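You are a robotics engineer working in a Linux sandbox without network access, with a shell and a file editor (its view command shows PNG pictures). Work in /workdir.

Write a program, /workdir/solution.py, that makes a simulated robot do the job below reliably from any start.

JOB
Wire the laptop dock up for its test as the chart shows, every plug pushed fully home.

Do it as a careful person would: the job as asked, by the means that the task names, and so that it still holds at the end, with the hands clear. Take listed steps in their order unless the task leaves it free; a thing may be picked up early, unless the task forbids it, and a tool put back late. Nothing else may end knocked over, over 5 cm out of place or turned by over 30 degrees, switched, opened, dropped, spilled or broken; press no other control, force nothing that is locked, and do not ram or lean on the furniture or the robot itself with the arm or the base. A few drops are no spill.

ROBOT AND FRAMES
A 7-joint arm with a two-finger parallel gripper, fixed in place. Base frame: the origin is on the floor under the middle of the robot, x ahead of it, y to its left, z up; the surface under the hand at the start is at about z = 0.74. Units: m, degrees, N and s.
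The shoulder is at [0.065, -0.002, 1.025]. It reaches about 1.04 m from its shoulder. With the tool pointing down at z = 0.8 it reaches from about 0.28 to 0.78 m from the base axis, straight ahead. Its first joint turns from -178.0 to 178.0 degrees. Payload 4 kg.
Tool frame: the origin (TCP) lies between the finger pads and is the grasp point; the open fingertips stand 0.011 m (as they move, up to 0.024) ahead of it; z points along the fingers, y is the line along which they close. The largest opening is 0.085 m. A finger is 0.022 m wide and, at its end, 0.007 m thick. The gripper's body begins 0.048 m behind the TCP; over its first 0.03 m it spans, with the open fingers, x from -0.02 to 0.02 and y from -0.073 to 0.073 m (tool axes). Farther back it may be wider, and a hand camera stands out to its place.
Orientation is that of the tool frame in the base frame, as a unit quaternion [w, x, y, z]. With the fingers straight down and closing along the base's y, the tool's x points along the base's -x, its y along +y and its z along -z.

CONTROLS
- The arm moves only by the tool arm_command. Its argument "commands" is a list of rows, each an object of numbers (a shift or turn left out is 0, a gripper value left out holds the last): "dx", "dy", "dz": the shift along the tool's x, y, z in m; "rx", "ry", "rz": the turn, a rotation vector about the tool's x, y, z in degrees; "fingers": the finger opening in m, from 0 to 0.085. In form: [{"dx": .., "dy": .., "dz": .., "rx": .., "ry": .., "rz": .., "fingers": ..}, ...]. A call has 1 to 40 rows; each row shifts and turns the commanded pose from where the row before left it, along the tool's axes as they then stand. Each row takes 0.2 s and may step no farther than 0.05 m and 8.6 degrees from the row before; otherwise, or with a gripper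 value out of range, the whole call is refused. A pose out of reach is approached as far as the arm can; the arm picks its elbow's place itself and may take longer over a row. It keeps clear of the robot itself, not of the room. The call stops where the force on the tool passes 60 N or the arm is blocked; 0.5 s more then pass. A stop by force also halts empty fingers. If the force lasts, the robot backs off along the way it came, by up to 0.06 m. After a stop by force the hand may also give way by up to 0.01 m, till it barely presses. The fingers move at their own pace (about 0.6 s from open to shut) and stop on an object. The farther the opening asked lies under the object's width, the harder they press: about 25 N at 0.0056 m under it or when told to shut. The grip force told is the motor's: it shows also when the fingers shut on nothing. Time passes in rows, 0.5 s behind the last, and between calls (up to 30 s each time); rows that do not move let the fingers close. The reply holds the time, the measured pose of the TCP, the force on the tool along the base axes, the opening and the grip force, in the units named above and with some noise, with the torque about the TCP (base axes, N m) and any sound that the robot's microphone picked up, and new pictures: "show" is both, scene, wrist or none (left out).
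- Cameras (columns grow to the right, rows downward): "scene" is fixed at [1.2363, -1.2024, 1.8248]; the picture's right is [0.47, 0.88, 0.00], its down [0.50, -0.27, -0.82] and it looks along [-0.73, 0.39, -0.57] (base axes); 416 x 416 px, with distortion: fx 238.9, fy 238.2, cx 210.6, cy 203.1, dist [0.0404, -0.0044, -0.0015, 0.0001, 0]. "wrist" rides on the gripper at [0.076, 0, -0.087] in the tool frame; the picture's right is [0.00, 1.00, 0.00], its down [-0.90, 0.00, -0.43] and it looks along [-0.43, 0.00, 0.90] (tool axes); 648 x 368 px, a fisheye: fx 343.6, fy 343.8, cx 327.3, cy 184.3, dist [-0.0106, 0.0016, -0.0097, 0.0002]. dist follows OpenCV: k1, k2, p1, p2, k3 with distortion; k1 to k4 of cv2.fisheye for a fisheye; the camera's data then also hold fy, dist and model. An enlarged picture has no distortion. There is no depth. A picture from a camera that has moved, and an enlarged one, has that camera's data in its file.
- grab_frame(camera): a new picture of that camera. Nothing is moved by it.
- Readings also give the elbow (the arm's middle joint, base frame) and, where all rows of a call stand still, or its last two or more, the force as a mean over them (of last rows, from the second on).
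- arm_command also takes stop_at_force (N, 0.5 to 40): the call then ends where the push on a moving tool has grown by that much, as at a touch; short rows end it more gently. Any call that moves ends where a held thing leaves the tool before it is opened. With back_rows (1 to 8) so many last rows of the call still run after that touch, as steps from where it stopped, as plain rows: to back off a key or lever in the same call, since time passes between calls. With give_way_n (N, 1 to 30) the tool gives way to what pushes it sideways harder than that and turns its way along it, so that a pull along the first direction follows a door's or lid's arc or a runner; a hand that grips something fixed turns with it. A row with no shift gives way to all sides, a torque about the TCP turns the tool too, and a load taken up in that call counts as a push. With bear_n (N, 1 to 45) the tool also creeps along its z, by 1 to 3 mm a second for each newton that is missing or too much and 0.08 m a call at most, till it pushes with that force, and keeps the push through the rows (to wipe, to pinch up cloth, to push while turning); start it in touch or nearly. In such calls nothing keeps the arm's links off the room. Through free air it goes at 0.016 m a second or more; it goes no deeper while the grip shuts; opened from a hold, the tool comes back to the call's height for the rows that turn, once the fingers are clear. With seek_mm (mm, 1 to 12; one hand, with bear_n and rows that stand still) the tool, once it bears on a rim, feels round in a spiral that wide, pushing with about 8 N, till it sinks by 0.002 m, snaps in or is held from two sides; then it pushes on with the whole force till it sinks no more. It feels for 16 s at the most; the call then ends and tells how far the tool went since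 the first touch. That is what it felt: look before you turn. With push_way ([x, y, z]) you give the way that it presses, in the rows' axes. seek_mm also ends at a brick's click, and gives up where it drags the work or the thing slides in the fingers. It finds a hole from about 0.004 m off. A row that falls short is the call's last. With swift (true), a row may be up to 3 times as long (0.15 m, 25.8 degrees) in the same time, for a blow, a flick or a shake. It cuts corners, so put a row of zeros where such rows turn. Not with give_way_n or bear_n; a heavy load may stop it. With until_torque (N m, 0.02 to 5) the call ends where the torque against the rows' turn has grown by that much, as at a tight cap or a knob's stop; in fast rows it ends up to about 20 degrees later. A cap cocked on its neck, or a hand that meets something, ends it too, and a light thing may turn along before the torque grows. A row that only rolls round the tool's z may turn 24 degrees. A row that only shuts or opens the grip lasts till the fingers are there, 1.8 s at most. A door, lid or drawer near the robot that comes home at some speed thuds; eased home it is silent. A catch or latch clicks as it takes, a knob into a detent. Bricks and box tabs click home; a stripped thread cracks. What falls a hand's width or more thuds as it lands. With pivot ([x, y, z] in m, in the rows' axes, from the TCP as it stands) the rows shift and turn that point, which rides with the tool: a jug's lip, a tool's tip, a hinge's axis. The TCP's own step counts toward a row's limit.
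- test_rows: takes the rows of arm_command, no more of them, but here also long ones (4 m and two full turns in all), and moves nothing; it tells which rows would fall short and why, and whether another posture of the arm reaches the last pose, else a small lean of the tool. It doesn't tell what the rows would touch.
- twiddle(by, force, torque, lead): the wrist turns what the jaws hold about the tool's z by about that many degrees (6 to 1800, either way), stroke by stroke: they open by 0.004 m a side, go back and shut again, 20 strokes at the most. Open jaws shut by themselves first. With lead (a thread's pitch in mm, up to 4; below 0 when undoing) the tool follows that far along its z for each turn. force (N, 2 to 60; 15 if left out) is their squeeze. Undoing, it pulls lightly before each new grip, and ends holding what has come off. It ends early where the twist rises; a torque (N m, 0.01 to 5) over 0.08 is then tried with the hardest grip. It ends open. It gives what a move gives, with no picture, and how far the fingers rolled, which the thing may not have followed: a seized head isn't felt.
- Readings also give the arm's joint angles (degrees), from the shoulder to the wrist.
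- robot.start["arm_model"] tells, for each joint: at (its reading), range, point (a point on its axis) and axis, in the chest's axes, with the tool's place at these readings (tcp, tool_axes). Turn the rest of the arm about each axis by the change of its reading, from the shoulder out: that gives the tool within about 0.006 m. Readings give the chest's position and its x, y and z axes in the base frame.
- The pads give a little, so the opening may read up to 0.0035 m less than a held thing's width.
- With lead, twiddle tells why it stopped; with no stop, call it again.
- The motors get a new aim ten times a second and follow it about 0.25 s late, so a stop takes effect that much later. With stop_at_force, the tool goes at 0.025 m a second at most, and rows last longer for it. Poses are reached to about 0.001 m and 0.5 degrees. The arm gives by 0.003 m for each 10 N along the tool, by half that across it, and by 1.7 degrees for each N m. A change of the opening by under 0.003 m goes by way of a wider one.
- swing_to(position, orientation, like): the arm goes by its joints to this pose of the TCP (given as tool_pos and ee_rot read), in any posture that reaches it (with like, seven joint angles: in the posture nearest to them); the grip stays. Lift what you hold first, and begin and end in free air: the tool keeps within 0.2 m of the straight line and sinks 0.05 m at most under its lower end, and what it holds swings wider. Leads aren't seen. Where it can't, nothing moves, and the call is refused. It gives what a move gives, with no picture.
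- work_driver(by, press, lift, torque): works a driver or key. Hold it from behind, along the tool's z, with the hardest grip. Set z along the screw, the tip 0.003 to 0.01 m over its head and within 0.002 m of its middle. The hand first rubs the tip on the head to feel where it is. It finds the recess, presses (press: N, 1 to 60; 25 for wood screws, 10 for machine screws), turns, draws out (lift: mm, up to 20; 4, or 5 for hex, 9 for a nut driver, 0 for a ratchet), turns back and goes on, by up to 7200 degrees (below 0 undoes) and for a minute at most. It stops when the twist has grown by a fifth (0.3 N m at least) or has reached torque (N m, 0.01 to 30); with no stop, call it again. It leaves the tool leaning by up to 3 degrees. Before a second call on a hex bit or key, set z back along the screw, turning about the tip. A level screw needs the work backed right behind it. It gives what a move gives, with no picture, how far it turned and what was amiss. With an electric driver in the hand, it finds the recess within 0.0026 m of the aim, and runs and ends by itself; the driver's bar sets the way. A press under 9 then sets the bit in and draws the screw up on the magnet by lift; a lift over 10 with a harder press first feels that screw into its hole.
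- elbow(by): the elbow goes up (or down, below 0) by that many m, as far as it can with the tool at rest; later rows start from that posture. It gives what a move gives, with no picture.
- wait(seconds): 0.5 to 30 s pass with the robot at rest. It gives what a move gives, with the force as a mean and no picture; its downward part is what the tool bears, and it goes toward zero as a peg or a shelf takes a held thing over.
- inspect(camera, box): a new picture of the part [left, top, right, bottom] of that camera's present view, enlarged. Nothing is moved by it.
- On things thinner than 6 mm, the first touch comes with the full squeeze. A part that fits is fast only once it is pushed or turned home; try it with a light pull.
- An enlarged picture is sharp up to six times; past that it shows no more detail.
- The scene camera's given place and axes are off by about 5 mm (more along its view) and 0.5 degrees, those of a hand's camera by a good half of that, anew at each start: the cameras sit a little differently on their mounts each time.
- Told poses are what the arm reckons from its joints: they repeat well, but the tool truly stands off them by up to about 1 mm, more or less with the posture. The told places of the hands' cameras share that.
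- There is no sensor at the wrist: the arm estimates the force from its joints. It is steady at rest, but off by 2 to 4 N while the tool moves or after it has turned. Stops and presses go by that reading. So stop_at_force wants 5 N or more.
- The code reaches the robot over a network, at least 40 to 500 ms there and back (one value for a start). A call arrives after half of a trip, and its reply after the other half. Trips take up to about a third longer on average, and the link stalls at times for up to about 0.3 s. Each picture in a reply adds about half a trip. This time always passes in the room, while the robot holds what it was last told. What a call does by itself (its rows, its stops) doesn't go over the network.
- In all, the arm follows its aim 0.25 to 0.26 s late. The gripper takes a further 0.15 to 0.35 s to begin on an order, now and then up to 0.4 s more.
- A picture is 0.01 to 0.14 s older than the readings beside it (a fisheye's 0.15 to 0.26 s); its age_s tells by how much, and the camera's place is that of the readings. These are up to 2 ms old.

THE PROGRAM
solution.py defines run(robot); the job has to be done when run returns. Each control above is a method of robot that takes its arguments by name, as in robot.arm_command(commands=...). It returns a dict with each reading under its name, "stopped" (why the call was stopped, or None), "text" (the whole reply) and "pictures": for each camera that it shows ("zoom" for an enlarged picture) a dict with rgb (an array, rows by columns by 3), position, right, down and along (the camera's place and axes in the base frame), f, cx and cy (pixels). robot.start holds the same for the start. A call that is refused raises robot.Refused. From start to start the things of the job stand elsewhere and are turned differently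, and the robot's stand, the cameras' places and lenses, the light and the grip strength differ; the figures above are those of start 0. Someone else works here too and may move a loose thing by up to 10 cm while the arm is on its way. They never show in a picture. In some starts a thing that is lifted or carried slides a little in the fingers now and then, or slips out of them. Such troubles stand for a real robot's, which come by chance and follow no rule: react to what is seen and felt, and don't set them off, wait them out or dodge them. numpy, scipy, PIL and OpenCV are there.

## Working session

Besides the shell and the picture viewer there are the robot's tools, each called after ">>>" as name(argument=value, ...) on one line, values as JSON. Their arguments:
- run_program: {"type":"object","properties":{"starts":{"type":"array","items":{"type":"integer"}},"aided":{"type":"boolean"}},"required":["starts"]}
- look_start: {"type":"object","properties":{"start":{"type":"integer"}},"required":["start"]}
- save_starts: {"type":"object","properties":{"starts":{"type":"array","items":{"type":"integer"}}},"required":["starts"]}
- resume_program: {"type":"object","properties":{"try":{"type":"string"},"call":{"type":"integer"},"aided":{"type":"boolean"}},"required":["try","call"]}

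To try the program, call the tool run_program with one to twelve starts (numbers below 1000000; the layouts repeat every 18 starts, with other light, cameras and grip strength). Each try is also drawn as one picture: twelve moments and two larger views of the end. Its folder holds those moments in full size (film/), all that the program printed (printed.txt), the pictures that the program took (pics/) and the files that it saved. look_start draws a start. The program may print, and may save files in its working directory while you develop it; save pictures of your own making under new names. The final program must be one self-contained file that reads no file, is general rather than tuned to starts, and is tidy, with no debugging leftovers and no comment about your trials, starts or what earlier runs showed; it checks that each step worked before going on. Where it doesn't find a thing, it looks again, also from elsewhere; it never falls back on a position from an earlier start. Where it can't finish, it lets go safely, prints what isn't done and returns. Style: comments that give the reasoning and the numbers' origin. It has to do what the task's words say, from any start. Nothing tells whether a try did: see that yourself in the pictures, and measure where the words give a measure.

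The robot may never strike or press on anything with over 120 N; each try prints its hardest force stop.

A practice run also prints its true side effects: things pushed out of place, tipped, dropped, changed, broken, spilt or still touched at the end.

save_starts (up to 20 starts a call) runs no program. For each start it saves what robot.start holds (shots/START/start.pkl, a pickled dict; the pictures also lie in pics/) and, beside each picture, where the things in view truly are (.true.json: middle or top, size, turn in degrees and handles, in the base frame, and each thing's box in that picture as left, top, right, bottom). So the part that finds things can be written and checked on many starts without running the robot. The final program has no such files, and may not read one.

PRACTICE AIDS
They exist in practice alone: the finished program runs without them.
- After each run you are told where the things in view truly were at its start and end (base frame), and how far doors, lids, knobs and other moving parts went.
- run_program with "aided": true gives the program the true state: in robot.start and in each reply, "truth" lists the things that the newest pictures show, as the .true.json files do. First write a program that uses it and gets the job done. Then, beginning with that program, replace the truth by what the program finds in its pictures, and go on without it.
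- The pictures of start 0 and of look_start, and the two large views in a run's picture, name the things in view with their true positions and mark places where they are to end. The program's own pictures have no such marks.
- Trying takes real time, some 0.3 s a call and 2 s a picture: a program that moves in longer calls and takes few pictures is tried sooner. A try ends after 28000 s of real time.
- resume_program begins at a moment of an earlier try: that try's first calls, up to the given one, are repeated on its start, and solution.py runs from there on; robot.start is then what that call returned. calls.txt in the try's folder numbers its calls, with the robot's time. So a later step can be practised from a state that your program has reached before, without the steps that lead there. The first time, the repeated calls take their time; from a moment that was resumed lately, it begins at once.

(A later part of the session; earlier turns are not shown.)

View /workdir/v/w0.png

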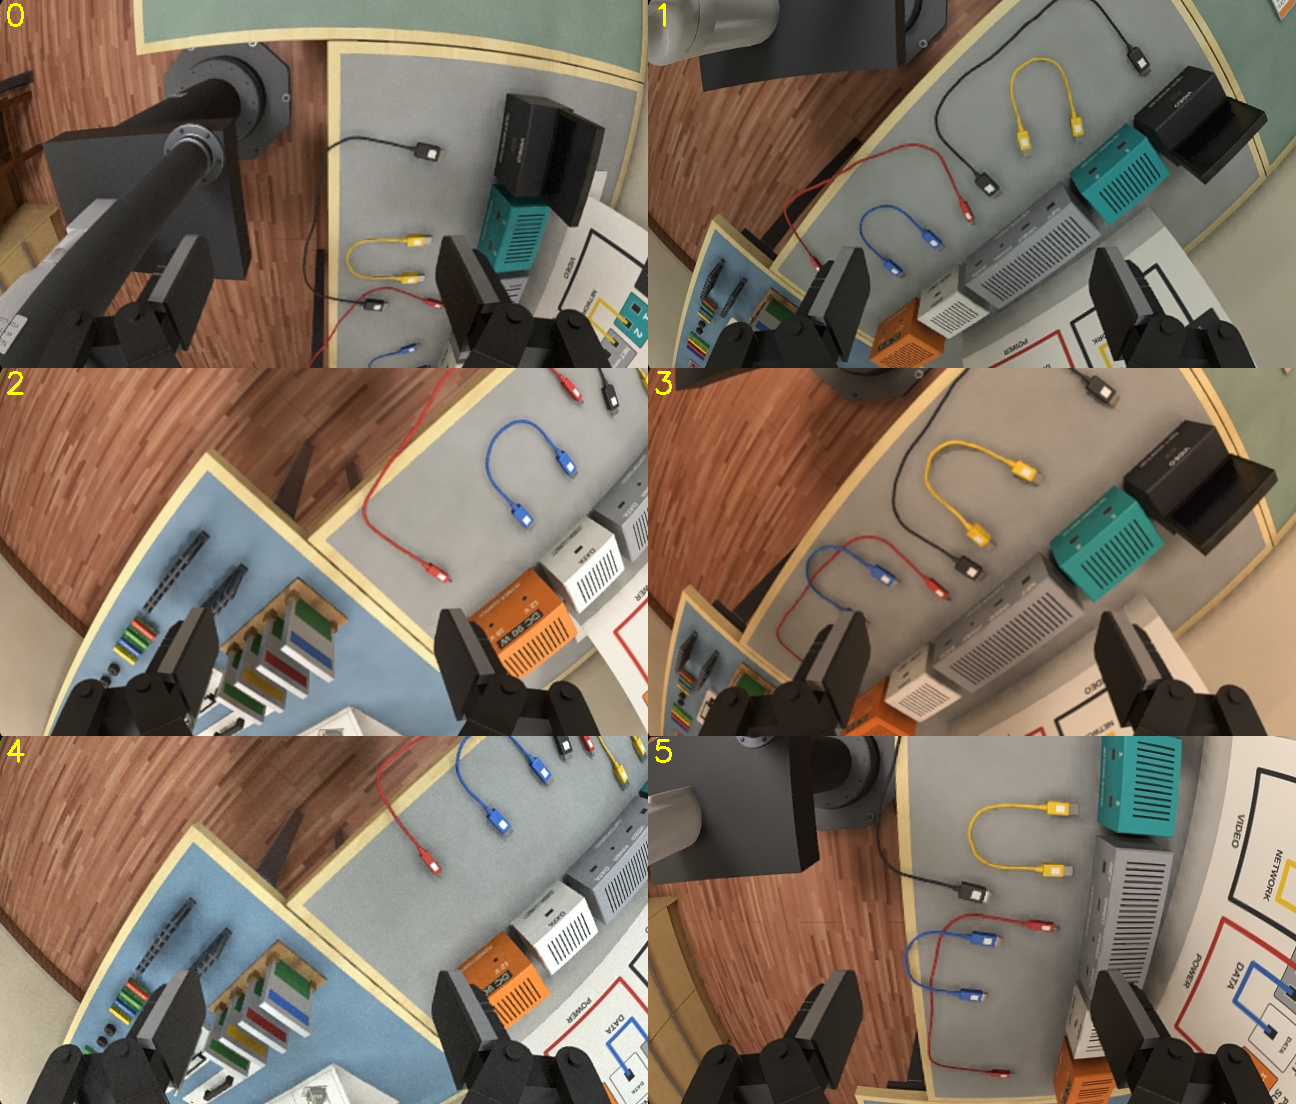

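View /workdir/v/s0.png

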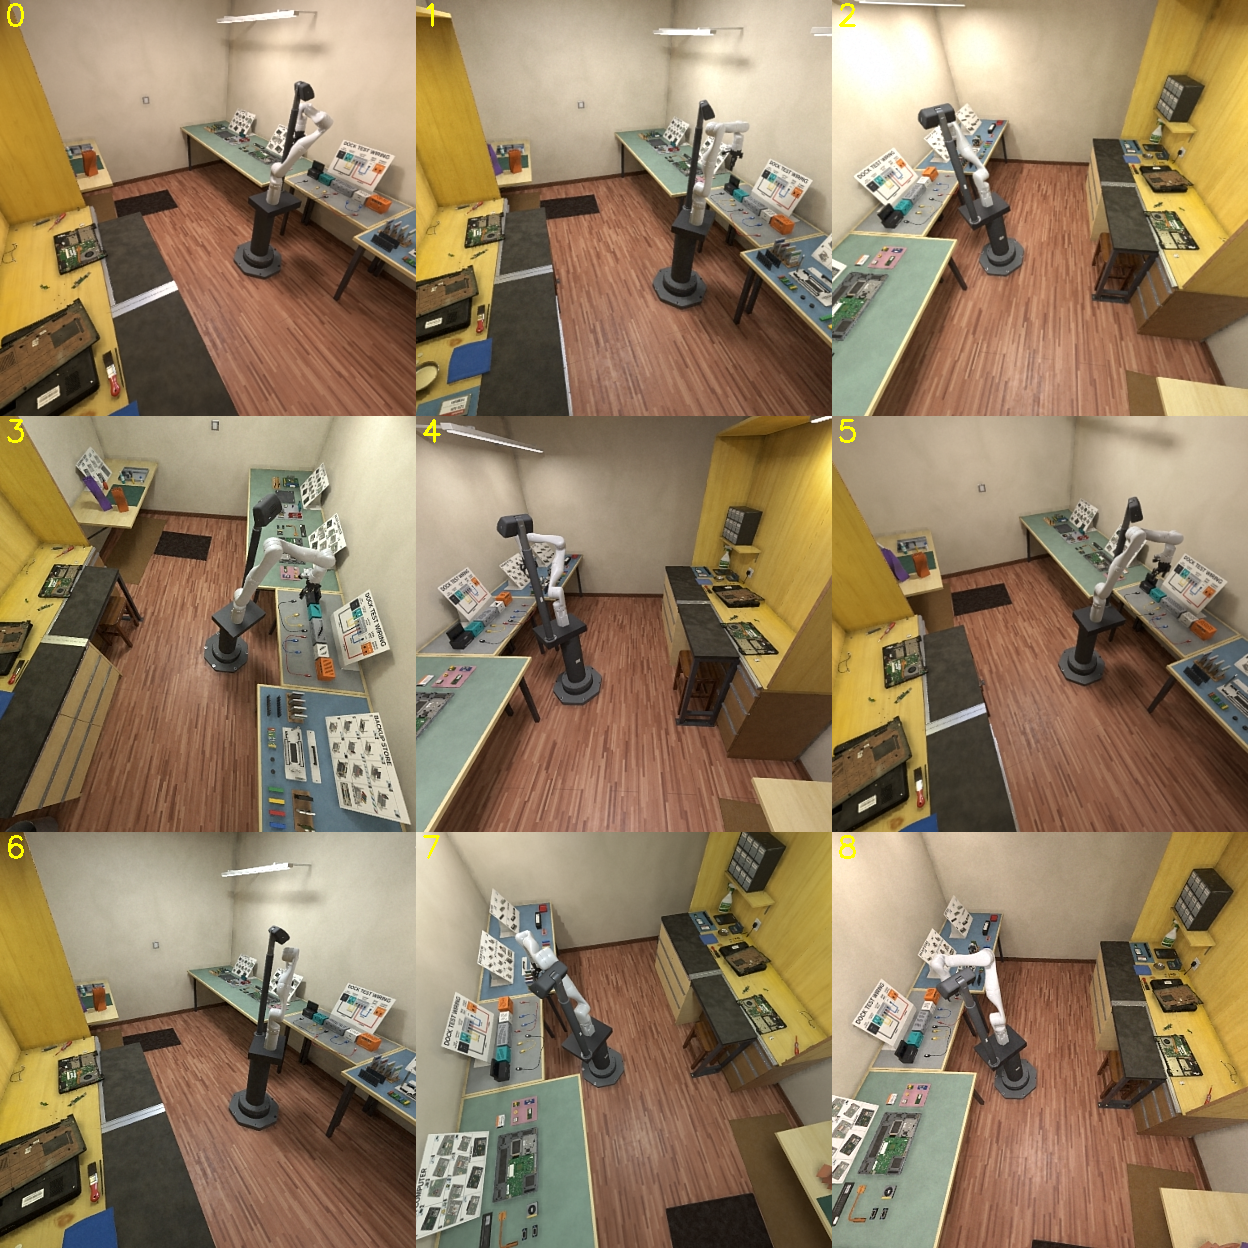

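```bash
cd /workdir; cat > lib0.py <<'E'
import numpy as np, cv2, pickle, time
from scipy.spatial.transform import Rotation as Rot

def quat_mat(q):
    return Rot.from_quat([q[1],q[2],q[3],q[0]]).as_matrix()
def mat_quat(R):
    x,y,z,w=Rot.from_matrix(R).as_quat(); return [float(w),float(x),float(y),float(z)]
def tool_rot(heading, pitch=0.0):
    """fingers lean toward heading (deg) by pitch from straight down"""
    h=np.radians(heading); p=np.radians(pitch)
    f=np.array([np.cos(h),np.sin(h),0]); up=np.array([0,0,1.])
    z=f*np.sin(p)-up*np.cos(p); x=-f*np.cos(p)-up*np.sin(p)
    return np.column_stack([x,np.cross(z,x),z])
class Arm:
    def __init__(s,robot):
        s.r=robot; s.last=robot.start; s.sync(); s.n=0
    def sync(s):
        s.p=np.array(s.last['tool_pos']); s.R=quat_mat(s.last['ee_rot'])
    def rows(s,p,R,step=0.045,turn=8.0):
        rv=Rot.from_matrix(s.R.T@R).as_rotvec(degrees=True)
        n=max(1,int(np.ceil(max(np.linalg.norm(p-s.p)/step,np.linalg.norm(rv)/turn))))
        out=[];Rc=s.R
        for i in range(n):
            d=Rc.T@(p-s.p)/n
            out.append(dict(zip(('dx','dy','dz','rx','ry','rz'),map(float,[*d,*(rv/n)]))))
            Rc=Rc@Rot.from_rotvec(rv/n,degrees=True).as_matrix()
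        return out
    def go(s,p,R=None,**k):
        p=np.array(p,float); R=s.R if R is None else R
        s.last=s.r.arm_command(commands=s.rows(p,R),**k); s.p,s.R=p,R
        print('go',p.round(4),s.last['tool_pos'],s.last['stopped'],s.last['joint angles'])
        return s.last
    def swing(s,p,R,like=None):
        k={} if like is None else dict(like=like)
        s.last=s.r.swing_to(position=list(map(float,p)),orientation=mat_quat(R),**k); s.p,s.R=np.array(p,float),R
        print('swing',s.last['text'])
    def pic(s,name,box=None):
        r=s.r.grab_frame(camera='wrist') if box is None else s.r.inspect(camera='wrist',box=box)
        pickle.dump(r,open(name+'.pkl','wb'))
        return r
E
cat lib0.py > solution.py; cat >> solution.py <<'E'
def run(robot):
    a=Arm(robot)
    print(dir(robot))
    a.swing([0.2,0.5,1.05],tool_rot(90,10),like=[70,20,0,80,0,70,0])
    r=a.pic('over'); print(r['text']); print(r.get('truth'))
    a.go([0.2,0.5,1.0],tool_rot(90,50))
    r=a.pic('chart'); print(r.get('truth'))
    r=a.pic('chartz',[170,20,490,300]); print(r['text']); print({k:(v if k!='rgb' else v.shape) for k,v in r['pictures']['zoom'].items()})
    for i,x in enumerate([-0.03,0.1,0.23,0.36,0.46]):
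        a.go([x,0.52,0.85],tool_rot(90,40))
        r=a.pic(f'd{i}'); print([t for t in r.get('truth') if 'plug' not in t['name'] and 'lead' not in t['name']])
        r=a.pic(f'dz{i}',[200,60,450,300])
E
```

```text
(no output)
```

>>> run_program(starts=[0], aided=true)

```text
start 0: the program ran to its end; ended at 26 s after 20 calls; force stops 0; side effects: none; picture: runs/003_start0/film.png
truly, at the start (base frame, m): yellow network lead middle [0.117, 0.416, 0.743]; yellow network plug middle [0.079, 0.484, 0.746], turned 1.0 degrees; yellow network plug middle [0.154, 0.485, 0.746], turned 1.0 degrees; black video lead middle [0.056, 0.356, 0.736]; black video plug middle [-0.059, 0.484, 0.745], turned -11.0 degrees; black video plug middle [0.213, 0.43, 0.746], turned -12.0 degrees; blue data lead middle [0.419, 0.469, 0.743]; blue data plug middle [0.348, 0.511, 0.745], turned 25.0 degrees; blue data plug middle [0.432, 0.55, 0.745], turned 25.0 degrees; red power lead middle [0.308, 0.383, 0.742]; red power plug middle [0.218, 0.539, 0.745], turned -25.0 degrees; red power plug middle [0.485, 0.417, 0.745], turned -24.0 degrees; blue port board middle [-0.332, 0.447, 0.758], turned 0.0 degrees; charging board middle [-0.332, 0.531, 0.76], turned 0.0 degrees; pink parts rest middle [-0.38, 0.483, 0.747], turned 0.0 degrees; laptop ram board middle [-0.412, 0.445, 0.756], turned 0.0 degrees
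truly, at the end (base frame, m): yellow network plug middle [0.154, 0.485, 0.746], turned 1.0 degrees; black video lead middle [0.056, 0.356, 0.736]; blue data lead middle [0.419, 0.469, 0.743]; blue data plug middle [0.348, 0.511, 0.745], turned 25.0 degrees; blue data plug middle [0.432, 0.55, 0.745], turned 25.0 degrees; red power lead middle [0.308, 0.383, 0.742]; red power plug middle [0.218, 0.539, 0.745], turned -25.0 degrees; red power plug middle [0.485, 0.417, 0.745], turned -24.0 degrees; blue banded hard disk middle [0.692, 0.423, 0.796], turned 0.0 degrees; red banded hard disk middle [0.734, 0.423, 0.796], turned 0.0 degrees; drive rack middle [0.755, 0.423, 0.752], turned 0.0 degrees; yellow banded hard disk middle [0.776, 0.423, 0.796], turned 0.0 degrees; grooved wall middle [0.765, 0.322, 0.771], turned 0.0 degrees; wiring chart middle [0.177, 0.779, 0.915], turned 2.0 degrees; green banded hard disk middle [0.818, 0.423, 0.796], turned 0.0 degrees; grooved wall middle [0.765, 0.26, 0.771], turned 0.0 degrees
.5, -99.4, 127.8, -115.3, 67.7, -79.1]
[{'name': 'wiring chart', 'centre': [0.177, 0.779, 0.915], 'size': [0.42, 0.126, 0.35], 'yaw': 2.0, 'tilt': 0, 'foot_top_z': [0.74, 1.09]}]
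go [0.23 0.52 0.85] [0.2296, 0.5196, 0.8498] None [-74.1, -63.0, -100.8, 120.5, -111.1, 78.5, -69.7]
[{'name': 'wiring chart', 'centre': [0.177, 0.779, 0.915], 'size': [0.42, 0.126, 0.35], 'yaw': 2.0, 'tilt': 0, 'foot_top_z': [0.74, 1.09]}]
go [0.36 0.52 0.85] [0.3599, 0.5205, 0.8495] None [-93.8, -65.5, -104.0, 105.7, -107.9, 83.8, -68.3]
[{'name': 'wiring chart', 'centre': [0.177, 0.779, 0.915], 'size': [0.42, 0.126, 0.35], 'yaw': 2.0, 'tilt': 0, 'foot_top_z': [0.74, 1.09]}, {'name': 'blue banded hard disk', 'centre': [0.692, 0.423, 0.796], 'size': [0.01, 0.07, 0.1], 'yaw': 0.0, 'tilt': 0, 'foot_top_z': [0.746, 0.846]}, {'name': 'red banded hard disk', 'centre': [0.734, 0.423, 0.796], 'size': [0.01, 0.07, 0.1], 'yaw': 0.0, 'tilt': 0, 'foot_top_z': [0.746, 0.846]}, {'name': 'drive rack', 'centre': [0.755, 0.423, 0.752], 'size': [0.17, 0.09, 0.024], 'yaw': 0.0, 'tilt': 0, 'foot_top_z': [0.74, 0.764]}, {'name': 'yellow banded hard disk', 'centre': [0.776, 0.423, 0.796], 'size': [0.01, 0.07, 0.1], 'yaw': 0.0, 'tilt': 0, 'foot_top_z': [0.746, 0.846]}]
go [0.46 0.52 0.85] [0.4592, 0.5201, 0.8493] None [-107.2, -68.7, -105.6, 90.3, -107.0, 86.4, -71.8]
[{'name': 'blue banded hard disk', 'centre': [0.692, 0.423, 0.796], 'size': [0.01, 0.07, 0.1], 'yaw': 0.0, 'tilt': 0, 'foot_top_z': [0.746, 0.846]}, {'name': 'red banded hard disk', 'centre': [0.734, 0.423, 0.796], 'size': [0.01, 0.07, 0.1], 'yaw': 0.0, 'tilt': 0, 'foot_top_z': [0.746, 0.846]}, {'name': 'drive rack', 'centre': [0.755, 0.423, 0.752], 'size': [0.17, 0.09, 0.024], 'yaw': 0.0, 'tilt': 0, 'foot_top_z': [0.74, 0.764]}, {'name': 'yellow banded hard disk', 'centre': [0.776, 0.423, 0.796], 'size': [0.01, 0.07, 0.1], 'yaw': 0.0, 'tilt': 0, 'foot_top_z': [0.746, 0.846]}, {'name': 'grooved wall', 'centre': [0.765, 0.322, 0.771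], 'size': [0.118, 0.012, 0.062], 'yaw': 0.0, 'tilt': 0, 'foot_top_z': [0.74, 0.802]}, {'name': 'wiring chart', 'centre': [0.177, 0.779, 0.915], 'size': [0.42, 0.126, 0.35], 'yaw': 2.0, 'tilt': 0, 'foot_top_z': [0.74, 1.09]}, {'name': 'green banded hard disk', 'centre': [0.818, 0.423, 0.796], 'size': [0.01, 0.07, 0.1], 'yaw': 0.0, 'tilt': 0, 'foot_top_z': [0.746, 0.846]}, {'name': 'grooved wall', 'centre': [0.765, 0.26, 0.771], 'size': [0.118, 0.012, 0.062], 'yaw': 0.0, 'tilt': 0, 'foot_top_z': [0.74, 0.802]}]
```

```bash
cd /workdir; ls runs/003_start0 runs/003_start0/pics; cut -c1-600 runs/003_start0/printed.txt | head -40; cat runs/003_start0/calls.txt | cut -c1-200
```

```text
runs/003_start0:
calls.txt
chart.pkl
chartz.pkl
d0.pkl
d1.pkl
d2.pkl
d3.pkl
d4.pkl
dz0.pkl
dz1.pkl
dz2.pkl
dz3.pkl
dz4.pkl
film
film.png
over.pkl
pics
printed.txt
solution.py

runs/003_start0/pics:
000_scene.json
000_scene.png
000_wrist.json
000_wrist.png
003_wrist.json
003_wrist.png
005_wrist.json
005_wrist.png
006_zoom.json
006_zoom.png
008_wrist.json
008_wrist.png
009_zoom.json
009_zoom.png
012_wrist.json
012_wrist.png
013_zoom.json
013_zoom.png
015_wrist.json
015_wrist.png
016_zoom.json
016_zoom.png
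018_wrist.json
018_wrist.png
019_zoom.json
019_zoom.png
021_wrist.json
021_wrist.png
022_zoom.json
022_zoom.png
['Refused', '__class__', '__delattr__', '__dict__', '__dir__', '__doc__', '__eq__', '__firstlineno__', '__format__', '__ge__', '__getattr__', '__getattribute__', '__getstate__', '__gt__', '__hash__', '__init__', '__init_subclass__', '__le__', '__lt__', '__module__', '__ne__', '__new__', '__reduce__', '__reduce_ex__', '__repr__', '__setattr__', '__sizeof__', '__static_attributes__', '__str__', '__subclasshook__', '__weakref__', '_answer', '_n', 'start']
swing time_s: 16.1
tool_pos: [0.1999, 0.4999, 1.0496]
ee_rot: [-0.06, 0.705, -0.704, -0.064]
contact_force: [-1.4, -1.4, 1.0]
wrist_torque: [-0.19, -0.35, -0.2]
gripper_width: 0.0851
finger_force: 0.0
joint angles: [-68.7, -45.4, -91.5, 77.2, -54.6, 92.9, -122.2]
elbow: [-0.062, 0.2791, 1.3159]
chest position: [0.0, -0.0001, 1.025]
chest axes: [[1.0, 0.0, 0.0], [0.0, 1.0, 0.0], [0.0, 0.0, 1.0]]
taken
[{'name': 'yellow network lead', 'centre': [0.117, 0.416, 0.743], 'corners': [[0.089, 0.392, 0.742], [0.143, 0.394, 0.742], [0.154, 0.463, 0.746], [0.079, 0.462, 0.746]], 'top_z': 0.746}, {'name': 'yellow network plug', 'centre': [0.079, 0.484, 0.746], 'size': [0.015, 0.013, 0.048], 'yaw': 1.0, 'tilt': 90, 'foot_top_z': [0.74, 0.753]}, {'name': 'yellow network plug', 'centre': [0.154, 0.485, 0.746], 'size': [0.015, 0.013, 0.048], 'yaw': 1.0, 'tilt': 90, 'foot_top_z': [0.74, 0.753]}, {'name': 'black video lead', 'centre': [0.056, 0.356, 0.736], 'corners': [[0.178, 0.321, 0.736], [0.209, 0.407, 
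go [0.2 0.5 1. ] [0.2, 0.4998, 1.0001] None [-62.2, -42.4, -88.5, 124.8, -100.5, 73.6, -72.2]
[{'name': 'yellow network lead', 'centre': [0.117, 0.416, 0.743], 'corners': [[0.089, 0.392, 0.742], [0.143, 0.394, 0.742], [0.154, 0.463, 0.746], [0.079, 0.462, 0.746]], 'top_z': 0.746}, {'name': 'yellow network plug', 'centre': [0.079, 0.484, 0.746], 'size': [0.015, 0.013, 0.048], 'yaw': 1.0, 'tilt': 90, 'foot_top_z': [0.74, 0.753]}, {'name': 'yellow network plug', 'centre': [0.154, 0.485, 0.746], 'size': [0.015, 0.013, 0.048], 'yaw': 1.0, 'tilt': 90, 'foot_top_z': [0.74, 0.753]}, {'name': 'black video lead', 'centre': [0.056, 0.356, 0.736], 'corners': [[0.178, 0.321, 0.736], [0.209, 0.407, 
1.70 times; it has an f, cx and cy of its own
{'position': array([0.2002, 0.3848, 0.997 ]), 'right': array([-1.    , -0.0025,  0.0013]), 'down': array([7.000e-04, 2.529e-01, 9.675e-01]), 'along': array([-0.0028,  0.9675, -0.2529]), 'f': 584.8, 'cx': 317.3, 'cy': 378.9, 'age_s': 0.205, 'rgb': (648, 648, 3)}
go [-0.03  0.52  0.85] [-0.0307, 0.5194, 0.85] None [-29.1, -61.6, -100.0, 126.1, -115.5, 52.1, -97.9]
[{'name': 'charging board', 'centre': [-0.332, 0.531, 0.76], 'size': [0.026, 0.04, 0.012], 'yaw': 0.0, 'tilt': 0, 'foot_top_z': [0.754, 0.765]}, {'name': 'wiring chart', 'centre': [0.177, 0.779, 0.915], 'size': [0.42, 0.126, 0.35], 'yaw': 2.0, 'tilt': 0, 'foot_top_z': [0.74, 1.09]}, {'name': 'yellow clock cell', 'centre': [-0.382, 0.531, 0.757], 'size': [0.021, 0.02, 0.006], 'yaw': 0.0, 'tilt': 0, 'foot_top_z': [0.754, 0.759]}, {'name': 'pink parts rest', 'centre': [-0.38, 0.483, 0.747], 'size': [0.16, 0.164, 0.014], 'yaw': 0.0, 'tilt': 0, 'foot_top_z': [0.74, 0.754]}, {'name': 'slim disk', 'c
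go [0.1  0.52 0.85] [0.1001, 0.52, 0.8502] None [-51.6, -61.5, -99.4, 127.8, -115.3, 67.7, -79.1]
[{'name': 'wiring chart', 'centre': [0.177, 0.779, 0.915], 'size': [0.42, 0.126, 0.35], 'yaw': 2.0, 'tilt': 0, 'foot_top_z': [0.74, 1.09]}]
go [0.23 0.52 0.85] [0.2296, 0.5196, 0.8498] None [-74.1, -63.0, -100.8, 120.5, -111.1, 78.5, -69.7]
[{'name': 'wiring chart', 'centre': [0.177, 0.779, 0.915], 'size': [0.42, 0.126, 0.35], 'yaw': 2.0, 'tilt': 0, 'foot_top_z': [0.74, 1.09]}]
go [0.36 0.52 0.85] [0.3599, 0.5205, 0.8495] None [-93.8, -65.5, -104.0, 105.7, -107.9, 83.8, -68.3]
[{'name': 'wiring chart', 'centre': [0.177, 0.779, 0.915], 'size': [0.42, 0.126, 0.35], 'yaw': 2.0, 'tilt': 0, 'foot_top_z': [0.74, 1.09]}, {'name': 'blue banded hard disk', 'centre': [0.692, 0.423, 0.796], 'size': [0.01, 0.07, 0.1], 'yaw': 0.0, 'tilt': 0, 'foot_top_z': [0.746, 0.846]}, {'name': 'red banded hard disk', 'centre': [0.734, 0.423, 0.796], 'size': [0.01, 0.07, 0.1], 'yaw': 0.0, 'tilt': 0, 'foot_top_z': [0.746, 0.846]}, {'name': 'drive rack', 'centre': [0.755, 0.423, 0.752], 'size': [0.17, 0.09, 0.024], 'yaw': 0.0, 'tilt': 0, 'foot_top_z': [0.74, 0.764]}, {'name': 'yellow banded har
go [0.46 0.52 0.85] [0.4592, 0.5201, 0.8493] None [-107.2, -68.7, -105.6, 90.3, -107.0, 86.4, -71.8]
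[{'name': 'blue banded hard disk', 'centre': [0.692, 0.423, 0.796], 'size': [0.01, 0.07, 0.1], 'yaw': 0.0, 'tilt': 0, 'foot_top_z': [0.746, 0.846]}, {'name': 'red banded hard disk', 'centre': [0.734, 0.423, 0.796], 'size': [0.01, 0.07, 0.1], 'yaw': 0.0, 'tilt': 0, 'foot_top_z': [0.746, 0.846]}, {'name': 'drive rack', 'centre': [0.755, 0.423, 0.752], 'size': [0.17, 0.09, 0.024], 'yaw': 0.0, 'tilt': 0, 'foot_top_z': [0.74, 0.764]}, {'name': 'yellow banded hard disk', 'centre': [0.776, 0.423, 0.796], 'size': [0.01, 0.07, 0.1], 'yaw': 0.0, 'tilt': 0, 'foot_top_z': [0.746, 0.846]}, {'name': 'groove
1 16.1 s swing_to
2 16.2 s grab_frame
3 18.1 s arm_command
4 18.1 s grab_frame
5 18.2 s inspect
6 20.4 s arm_command
7 20.4 s grab_frame
8 20.6 s inspect
9 21.8 s arm_command
10 21.8 s grab_frame
11 21.9 s inspect
12 23.1 s arm_command
13 23.2 s grab_frame
14 23.3 s inspect
15 24.5 s arm_command
16 24.5 s grab_frame
17 24.6 s inspect
18 25.9 s arm_command
19 25.9 s grab_frame
20 26.0 s inspect
```

View /workdir/runs/003_start0/film.png

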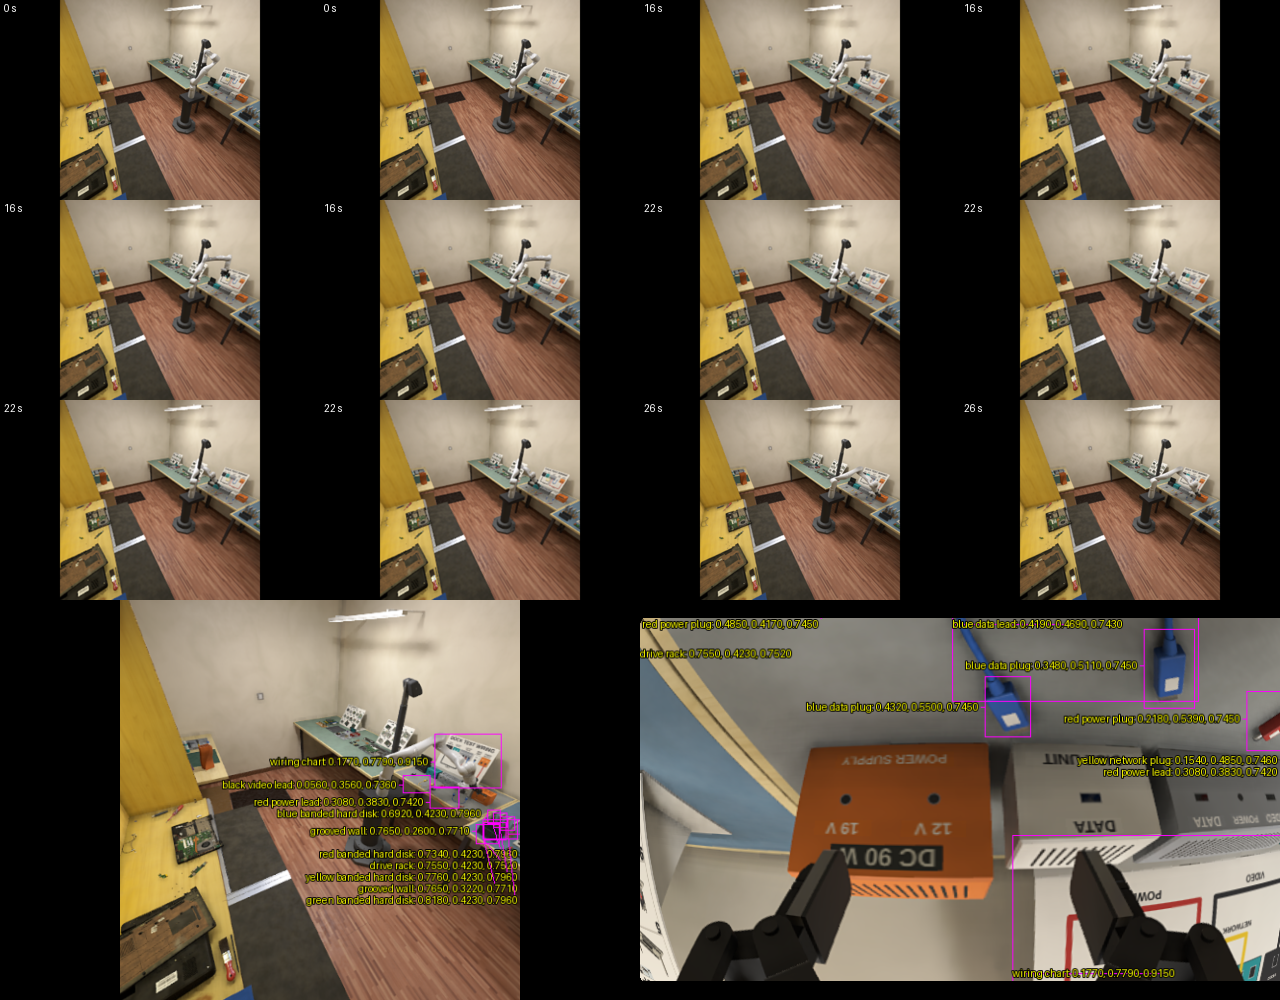

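```bash
cd /workdir; cat > vw.py <<'E'
import sys,pickle,numpy as np,cv2
def load(f,rot=True):
    if f.endswith('.pkl'):
        d=pickle.load(open(f,'rb')); p=list(d['pictures'].values())[0] if 'pictures' in d else d
        im=p['rgb'][:,:,::-1]
    else: im=cv2.imread(f)
    return np.ascontiguousarray(im[::-1,::-1] if rot else im)
def grid(ims,cols):
    h=max(i.shape[0] for i in ims); w=max(i.shape[1] for i in ims)
    rows=[]
    for k in range(0,len(ims),cols):
        hh=max(i.shape[0] for i in ims[k:k+cols])
        row=np.zeros((hh,w*cols,3),np.uint8)
        for j,i in enumerate(ims[k:k+cols]):
            if i.ndim==2: i=cv2.cvtColor(i,cv2.COLOR_GRAY2BGR)
            row[:i.shape[0],j*w:j*w+i.shape[1]]=i
        rows.append(row)
    return np.vstack(rows)
if __name__=='__main__':
    out,cols=sys.argv[1],int(sys.argv[2])
    ims=[]
    for f in sys.argv[3:]:
        im=load(f); cv2.putText(im,f.split('/')[-1],(3,14),0,0.45,(0,255,255),1); ims.append(im)
    g=grid(ims,cols)
    if g.shape[1]>1600: s=1600/g.shape[1]; g=cv2.resize(g,None,fx=s,fy=s,interpolation=cv2.INTER_AREA)
    cv2.imwrite(out,g)
E
R=runs/003_start0; python3 vw.py v/a.png 2 $R/over.pkl $R/chart.pkl $R/chartz.pkl $R/dz2.pkl;  python3 vw.py v/b.png 2 $R/d[0-4].pkl
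```

```text
(no output)
```

View /workdir/v/a.png

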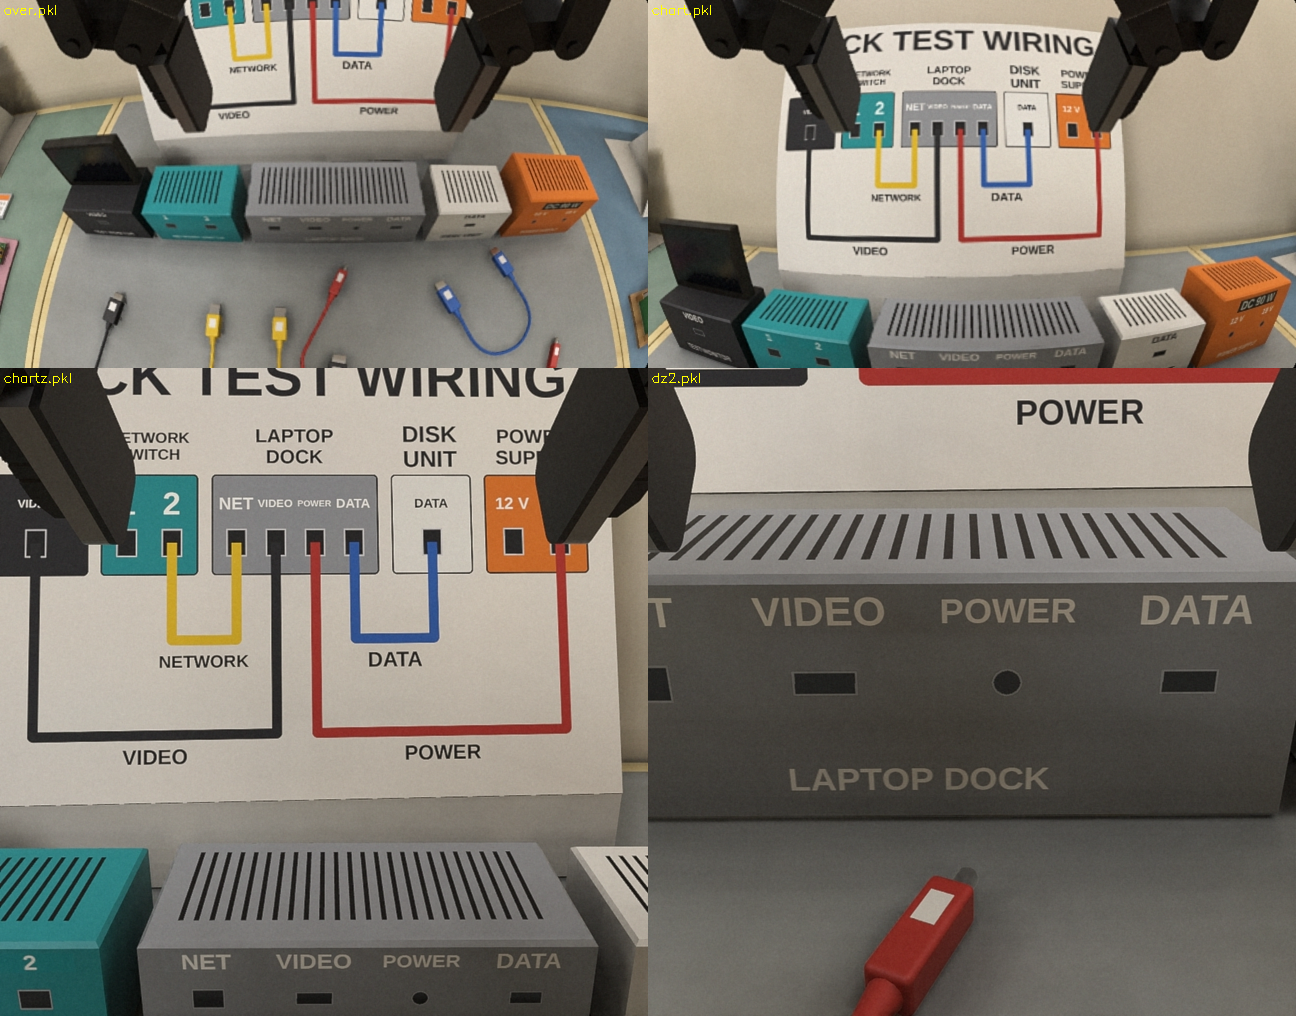

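View /workdir/v/b.png

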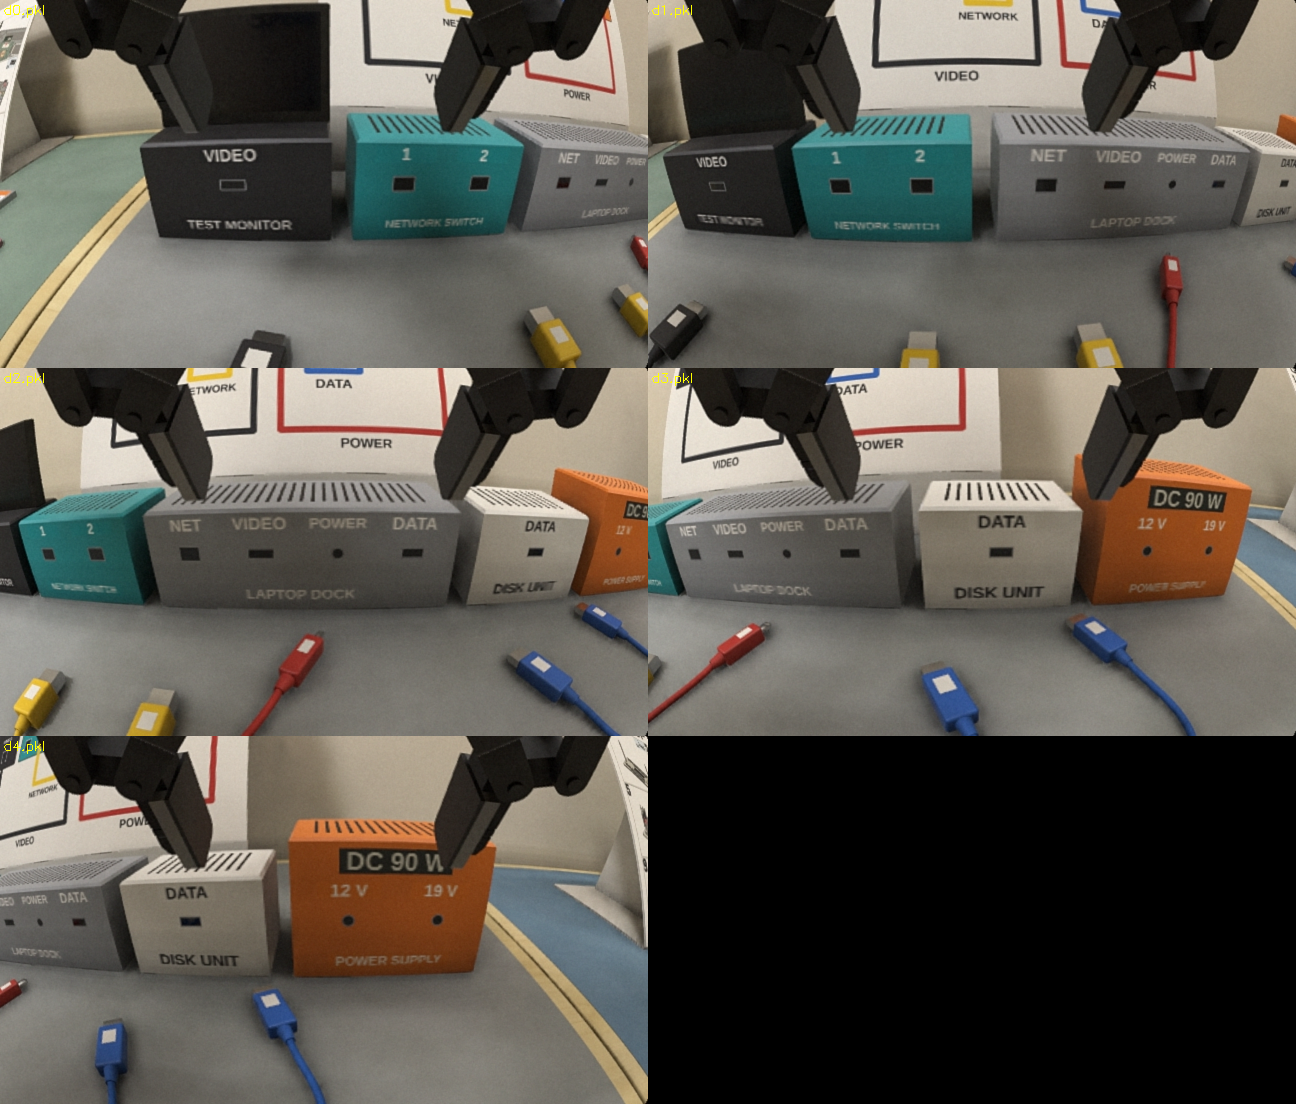

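```bash
cd /workdir; cat >> lib0.py <<'E'

def project(pic,P):
    d=np.atleast_2d(P)-pic['position']
    c=np.stack([d@pic['right'],d@pic['down'],d@pic['along']],-1)
    if pic.get('model')=='fisheye':
        r=np.hypot(c[...,0],c[...,1])+1e-12; th=np.arctan2(r,c[...,2]); k=pic['dist']
        td=th*(1+k[0]*th**2+k[1]*th**4+k[2]*th**6+k[3]*th**8)
        xy=c[...,:2]*(td/r)[...,None]
    else: xy=c[...,:2]/c[...,2:]
    return xy*[pic['f'],pic.get('fy',pic['f'])]+[pic['cx'],pic['cy']]
def camnow(a):
    st=a.r.start; w=st['pictures']['wrist']; R0=quat_mat(st['ee_rot']); 
    M=a.R@R0.T
    c=dict(w); c['position']=a.p+M@(w['position']-np.array(st['tool_pos']))
    for k in('right','down','along'): c[k]=M@w[k]
    return c
def zoom(a,name,P,half):
    u,v=project(camnow(a),np.array(P,float))[0]
    u=np.clip(u,half,648-half); v=np.clip(v,half,368-half)
    return a.pic(name,[int(u-half),int(v-half),int(u+half),int(v+half)])
CAM=np.array([0.076,0,-0.087])
def view_pose(P,heading,pitch,dist,off=10):
    R=tool_rot(heading,pitch); an=np.radians(25.4-off)
    d=np.array([-np.sin(an),0,np.cos(an)])
    return np.array(P)-R@(CAM+d*dist),R
class Kin:
    def __init__(s,st):
        m=st['arm_model']; s.at=np.array(m['at']); s.rng=np.array(m['range']); s.pt=np.array(m['point']); s.ax=np.array(m['axis'])
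        s.ax/=np.linalg.norm(s.ax,axis=1)[:,None]
        s.tcp=np.array(m['tcp']); s.R=np.array(m['tool_axes']).T; s.o=np.array(st['chest position'])
    def fk(s,q):
        Rs=Rot.from_rotvec(s.ax*np.radians(np.array(q)-s.at)[:,None]).as_matrix()
        R=np.eye(3); t=s.o.copy(); pts=[]
        for Ri,p in zip(Rs,s.pt):
            pts.append(R@p+t); t=t+R@(p-Ri@p); R=R@Ri
        return R@s.tcp+t,R@s.R,pts
    def ik(s,p,R,seed):
        from scipy.optimize import least_squares
        seed=np.array(seed,float)
        def f(q):
            a,B,_=s.fk(q)
            return np.r_[(a-p)*1000,Rot.from_matrix(B@R.T).as_rotvec()*300,(q-seed)*0.005]
        r=least_squares(f,np.clip(seed,s.rng[:,0]+4,s.rng[:,1]-4),bounds=(s.rng[:,0]+3,s.rng[:,1]-3))
        return r.x,np.linalg.norm(r.fun[:6])
E
cat lib0.py > solution.py; cat >> solution.py <<'E'
def run(robot):
    a=Arm(robot); K=Kin(robot.start)
    p,R=np.array([0.2,0.5,1.0]),tool_rot(90,10)
    q,e=K.ik(p,R,[110,45,80,80,-50,90,-120]); print(q,e)
    a.swing(p,R,like=list(map(float,q)))
    plugs={'y':([0.079,0.484,0.746],91),'k':([-0.059,0.484,0.745],79),'b':([0.348,0.511,0.745],115),'r':([0.218,0.539,0.745],65)}
    for n in 'ykrb':
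        P,h=plugs[n]
        for j,(dh,pt,d) in enumerate([(0,-15,0.14),(0,30,0.16),(45,20,0.15),(90,30,0.16)]):
            p,R=view_pose(P,h+dh,pt,d)
            if dh>=45 and n in 'rb': p,R=view_pose(P,h+dh,pt,0.22)
            a.go([a.p[0],a.p[1],0.92]); a.go([p[0],p[1],0.92],R); a.go(p,R); a.sync()
            zoom(a,f'{n}{j}',P,75)
    a.go([a.p[0],a.p[1],0.92])
    a.go([0.2,0.5,0.92],tool_rot(90,40))
E
```

```text
(no output)
```

>>> run_program(starts=[0], aided=true)

```text
start 0: the program ran to its end; ended at 93 s after 67 calls; force stops 0; side effects: none; picture: runs/004_start0/film.png
truly, at the start (base frame, m): yellow network lead middle [0.117, 0.416, 0.743]; yellow network plug middle [0.079, 0.484, 0.746], turned 1.0 degrees; yellow network plug middle [0.154, 0.485, 0.746], turned 1.0 degrees; black video lead middle [0.056, 0.356, 0.736]; black video plug middle [-0.059, 0.484, 0.745], turned -11.0 degrees; black video plug middle [0.213, 0.43, 0.746], turned -12.0 degrees; blue data lead middle [0.419, 0.469, 0.743]; blue data plug middle [0.348, 0.511, 0.745], turned 25.0 degrees; blue data plug middle [0.432, 0.55, 0.745], turned 25.0 degrees; red power lead middle [0.308, 0.383, 0.742]; red power plug middle [0.218, 0.539, 0.745], turned -25.0 degrees; red power plug middle [0.485, 0.417, 0.745], turned -24.0 degrees; blue port board middle [-0.332, 0.447, 0.758], turned 0.0 degrees; charging board middle [-0.332, 0.531, 0.76], turned 0.0 degrees; pink parts rest middle [-0.38, 0.483, 0.747], turned 0.0 degrees; laptop ram board middle [-0.412, 0.445, 0.756], turned 0.0 degrees
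truly, at the end (base frame, m): yellow network lead middle [0.117, 0.416, 0.743]; yellow network plug middle [0.079, 0.484, 0.746], turned 1.0 degrees; yellow network plug middle [0.154, 0.485, 0.746], turned 1.0 degrees; black video lead middle [0.056, 0.356, 0.736]; black video plug middle [-0.059, 0.484, 0.745], turned -11.0 degrees; black video plug middle [0.213, 0.43, 0.746], turned -12.0 degrees; blue data lead middle [0.419, 0.469, 0.743]; blue data plug middle [0.348, 0.511, 0.745], turned 25.0 degrees; blue data plug middle [0.432, 0.55, 0.745], turned 25.0 degrees; red power lead middle [0.308, 0.383, 0.742]; red power plug middle [0.218, 0.539, 0.745], turned -25.0 degrees; wiring chart middle [0.177, 0.779, 0.915], turned 2.0 degrees
41, 0.9201] None [84.4, 70.1, 75.8, 27.2, -66.3, 116.4, -171.8]
go [0.2391 0.5842 0.7813] [0.2273, 0.5899, 0.8158] None [89.3, 75.9, 73.5, 41.9, -68.1, 104.2, -162.3]
go [0.2273 0.5899 0.92  ] [0.2329, 0.5901, 0.8861] None [86.3, 72.2, 75.1, 30.8, -65.9, 112.6, -170.6]
go [0.2161 0.5348 0.92  ] [0.22, 0.5347, 0.8873] None [126.8, 63.3, 91.0, 110.5, -85.1, 59.8, -126.8]
go [0.2161 0.5348 0.82  ] [0.2252, 0.5311, 0.7884] None [123.6, 72.7, 81.5, 114.6, -101.6, 56.3, -117.4]
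go [0.2252 0.5311 0.92  ] [0.2251, 0.5308, 0.9192] None [127.1, 60.5, 94.1, 108.7, -80.3, 61.9, -128.7]
go [0.227  0.5143 0.92  ] [0.2267, 0.5145, 0.9198] None [107.3, 51.3, 80.3, 97.6, -72.1, 79.3, -82.9]
go [0.227  0.5143 0.8686] [0.2272, 0.514, 0.867] None [105.8, 55.5, 76.4, 101.3, -77.5, 75.5, -78.1]
go [0.2272 0.514  0.92  ] [0.2261, 0.5141, 0.9211] None [107.5, 51.0, 80.2, 97.7, -71.9, 79.0, -83.2]
go [0.2609 0.519  0.92  ] [0.2606, 0.5184, 0.921] None [82.0, 54.2, 61.5, 75.9, -68.4, 97.7, -44.4]
go [0.2609 0.519  0.8621] [0.261, 0.5188, 0.8629] None [82.0, 59.2, 60.6, 79.1, -72.0, 94.2, -39.8]
go [0.261  0.5188 0.92  ] [0.2603, 0.5192, 0.92] None [82.4, 54.6, 62.4, 75.9, -69.0, 98.2, -44.3]
go [0.3269 0.5562 0.92  ] [0.3259, 0.5567, 0.9196] None [87.0, 69.2, 79.6, 38.0, -54.8, 106.2, -110.8]
go [0.3269 0.5562 0.7813] [0.3271, 0.5551, 0.7855] None [91.2, 78.1, 76.5, 50.7, -58.0, 91.5, -108.1]
go [0.3271 0.5551 0.92  ] [0.3278, 0.5578, 0.9153] None [86.9, 69.8, 80.5, 38.0, -55.7, 106.1, -110.7]
go [0.3499 0.5068 0.92  ] [0.3502, 0.5102, 0.9158] None [81.7, 53.0, 68.8, 87.8, -78.3, 86.0, -66.3]
go [0.3499 0.5068 0.82  ] [0.3502, 0.5084, 0.8158] None [79.9, 61.6, 63.6, 92.7, -86.5, 80.5, -57.3]
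go [0.3502 0.5084 0.92  ] [0.3502, 0.5081, 0.9209] None [81.7, 52.6, 69.3, 87.7, -77.9, 86.5, -66.5]
go [0.3727 0.502  0.92  ] [0.3732, 0.5015, 0.9204] None [71.3, 59.3, 63.2, 58.2, -64.2, 101.6, -42.7]
go [0.3727 0.502  0.8686] [0.3727, 0.5018, 0.869] None [72.2, 62.9, 62.6, 62.5, -66.3, 97.1, -39.2]
go [0.3727 0.5018 0.92  ] [0.3729, 0.5022, 0.9186] None [71.2, 59.2, 62.5, 58.4, -63.9, 101.0, -42.9]
go [0.3909 0.531  0.92  ] [0.384, 0.5195, 0.9193] None [53.0, 70.7, 31.7, 14.2, -47.2, 117.7, -44.1]
go [0.3909 0.531  0.8621] [0.3879, 0.5194, 0.8612] None [54.6, 72.0, 31.9, 23.0, -45.4, 110.0, -38.5]
go [0.3879 0.5194 0.92  ] [0.3879, 0.5197, 0.92] None [51.0, 71.3, 17.6, 11.4, -34.7, 117.4, -46.3]
go [0.2  0.5  0.92] [0.1993, 0.4997, 0.9188] None [76.7, 21.6, 14.6, 124.9, -100.3, 21.1, -61.1]
```

```bash
cd /workdir; R=$(ls -d runs/* | tail -1); echo $R; python3 vw.py v/a.png 4 $R/[yk][0-3].pkl; python3 vw.py v/b.png 4 $R/[rb][0-3].pkl
```

```text
runs/004_start0
```

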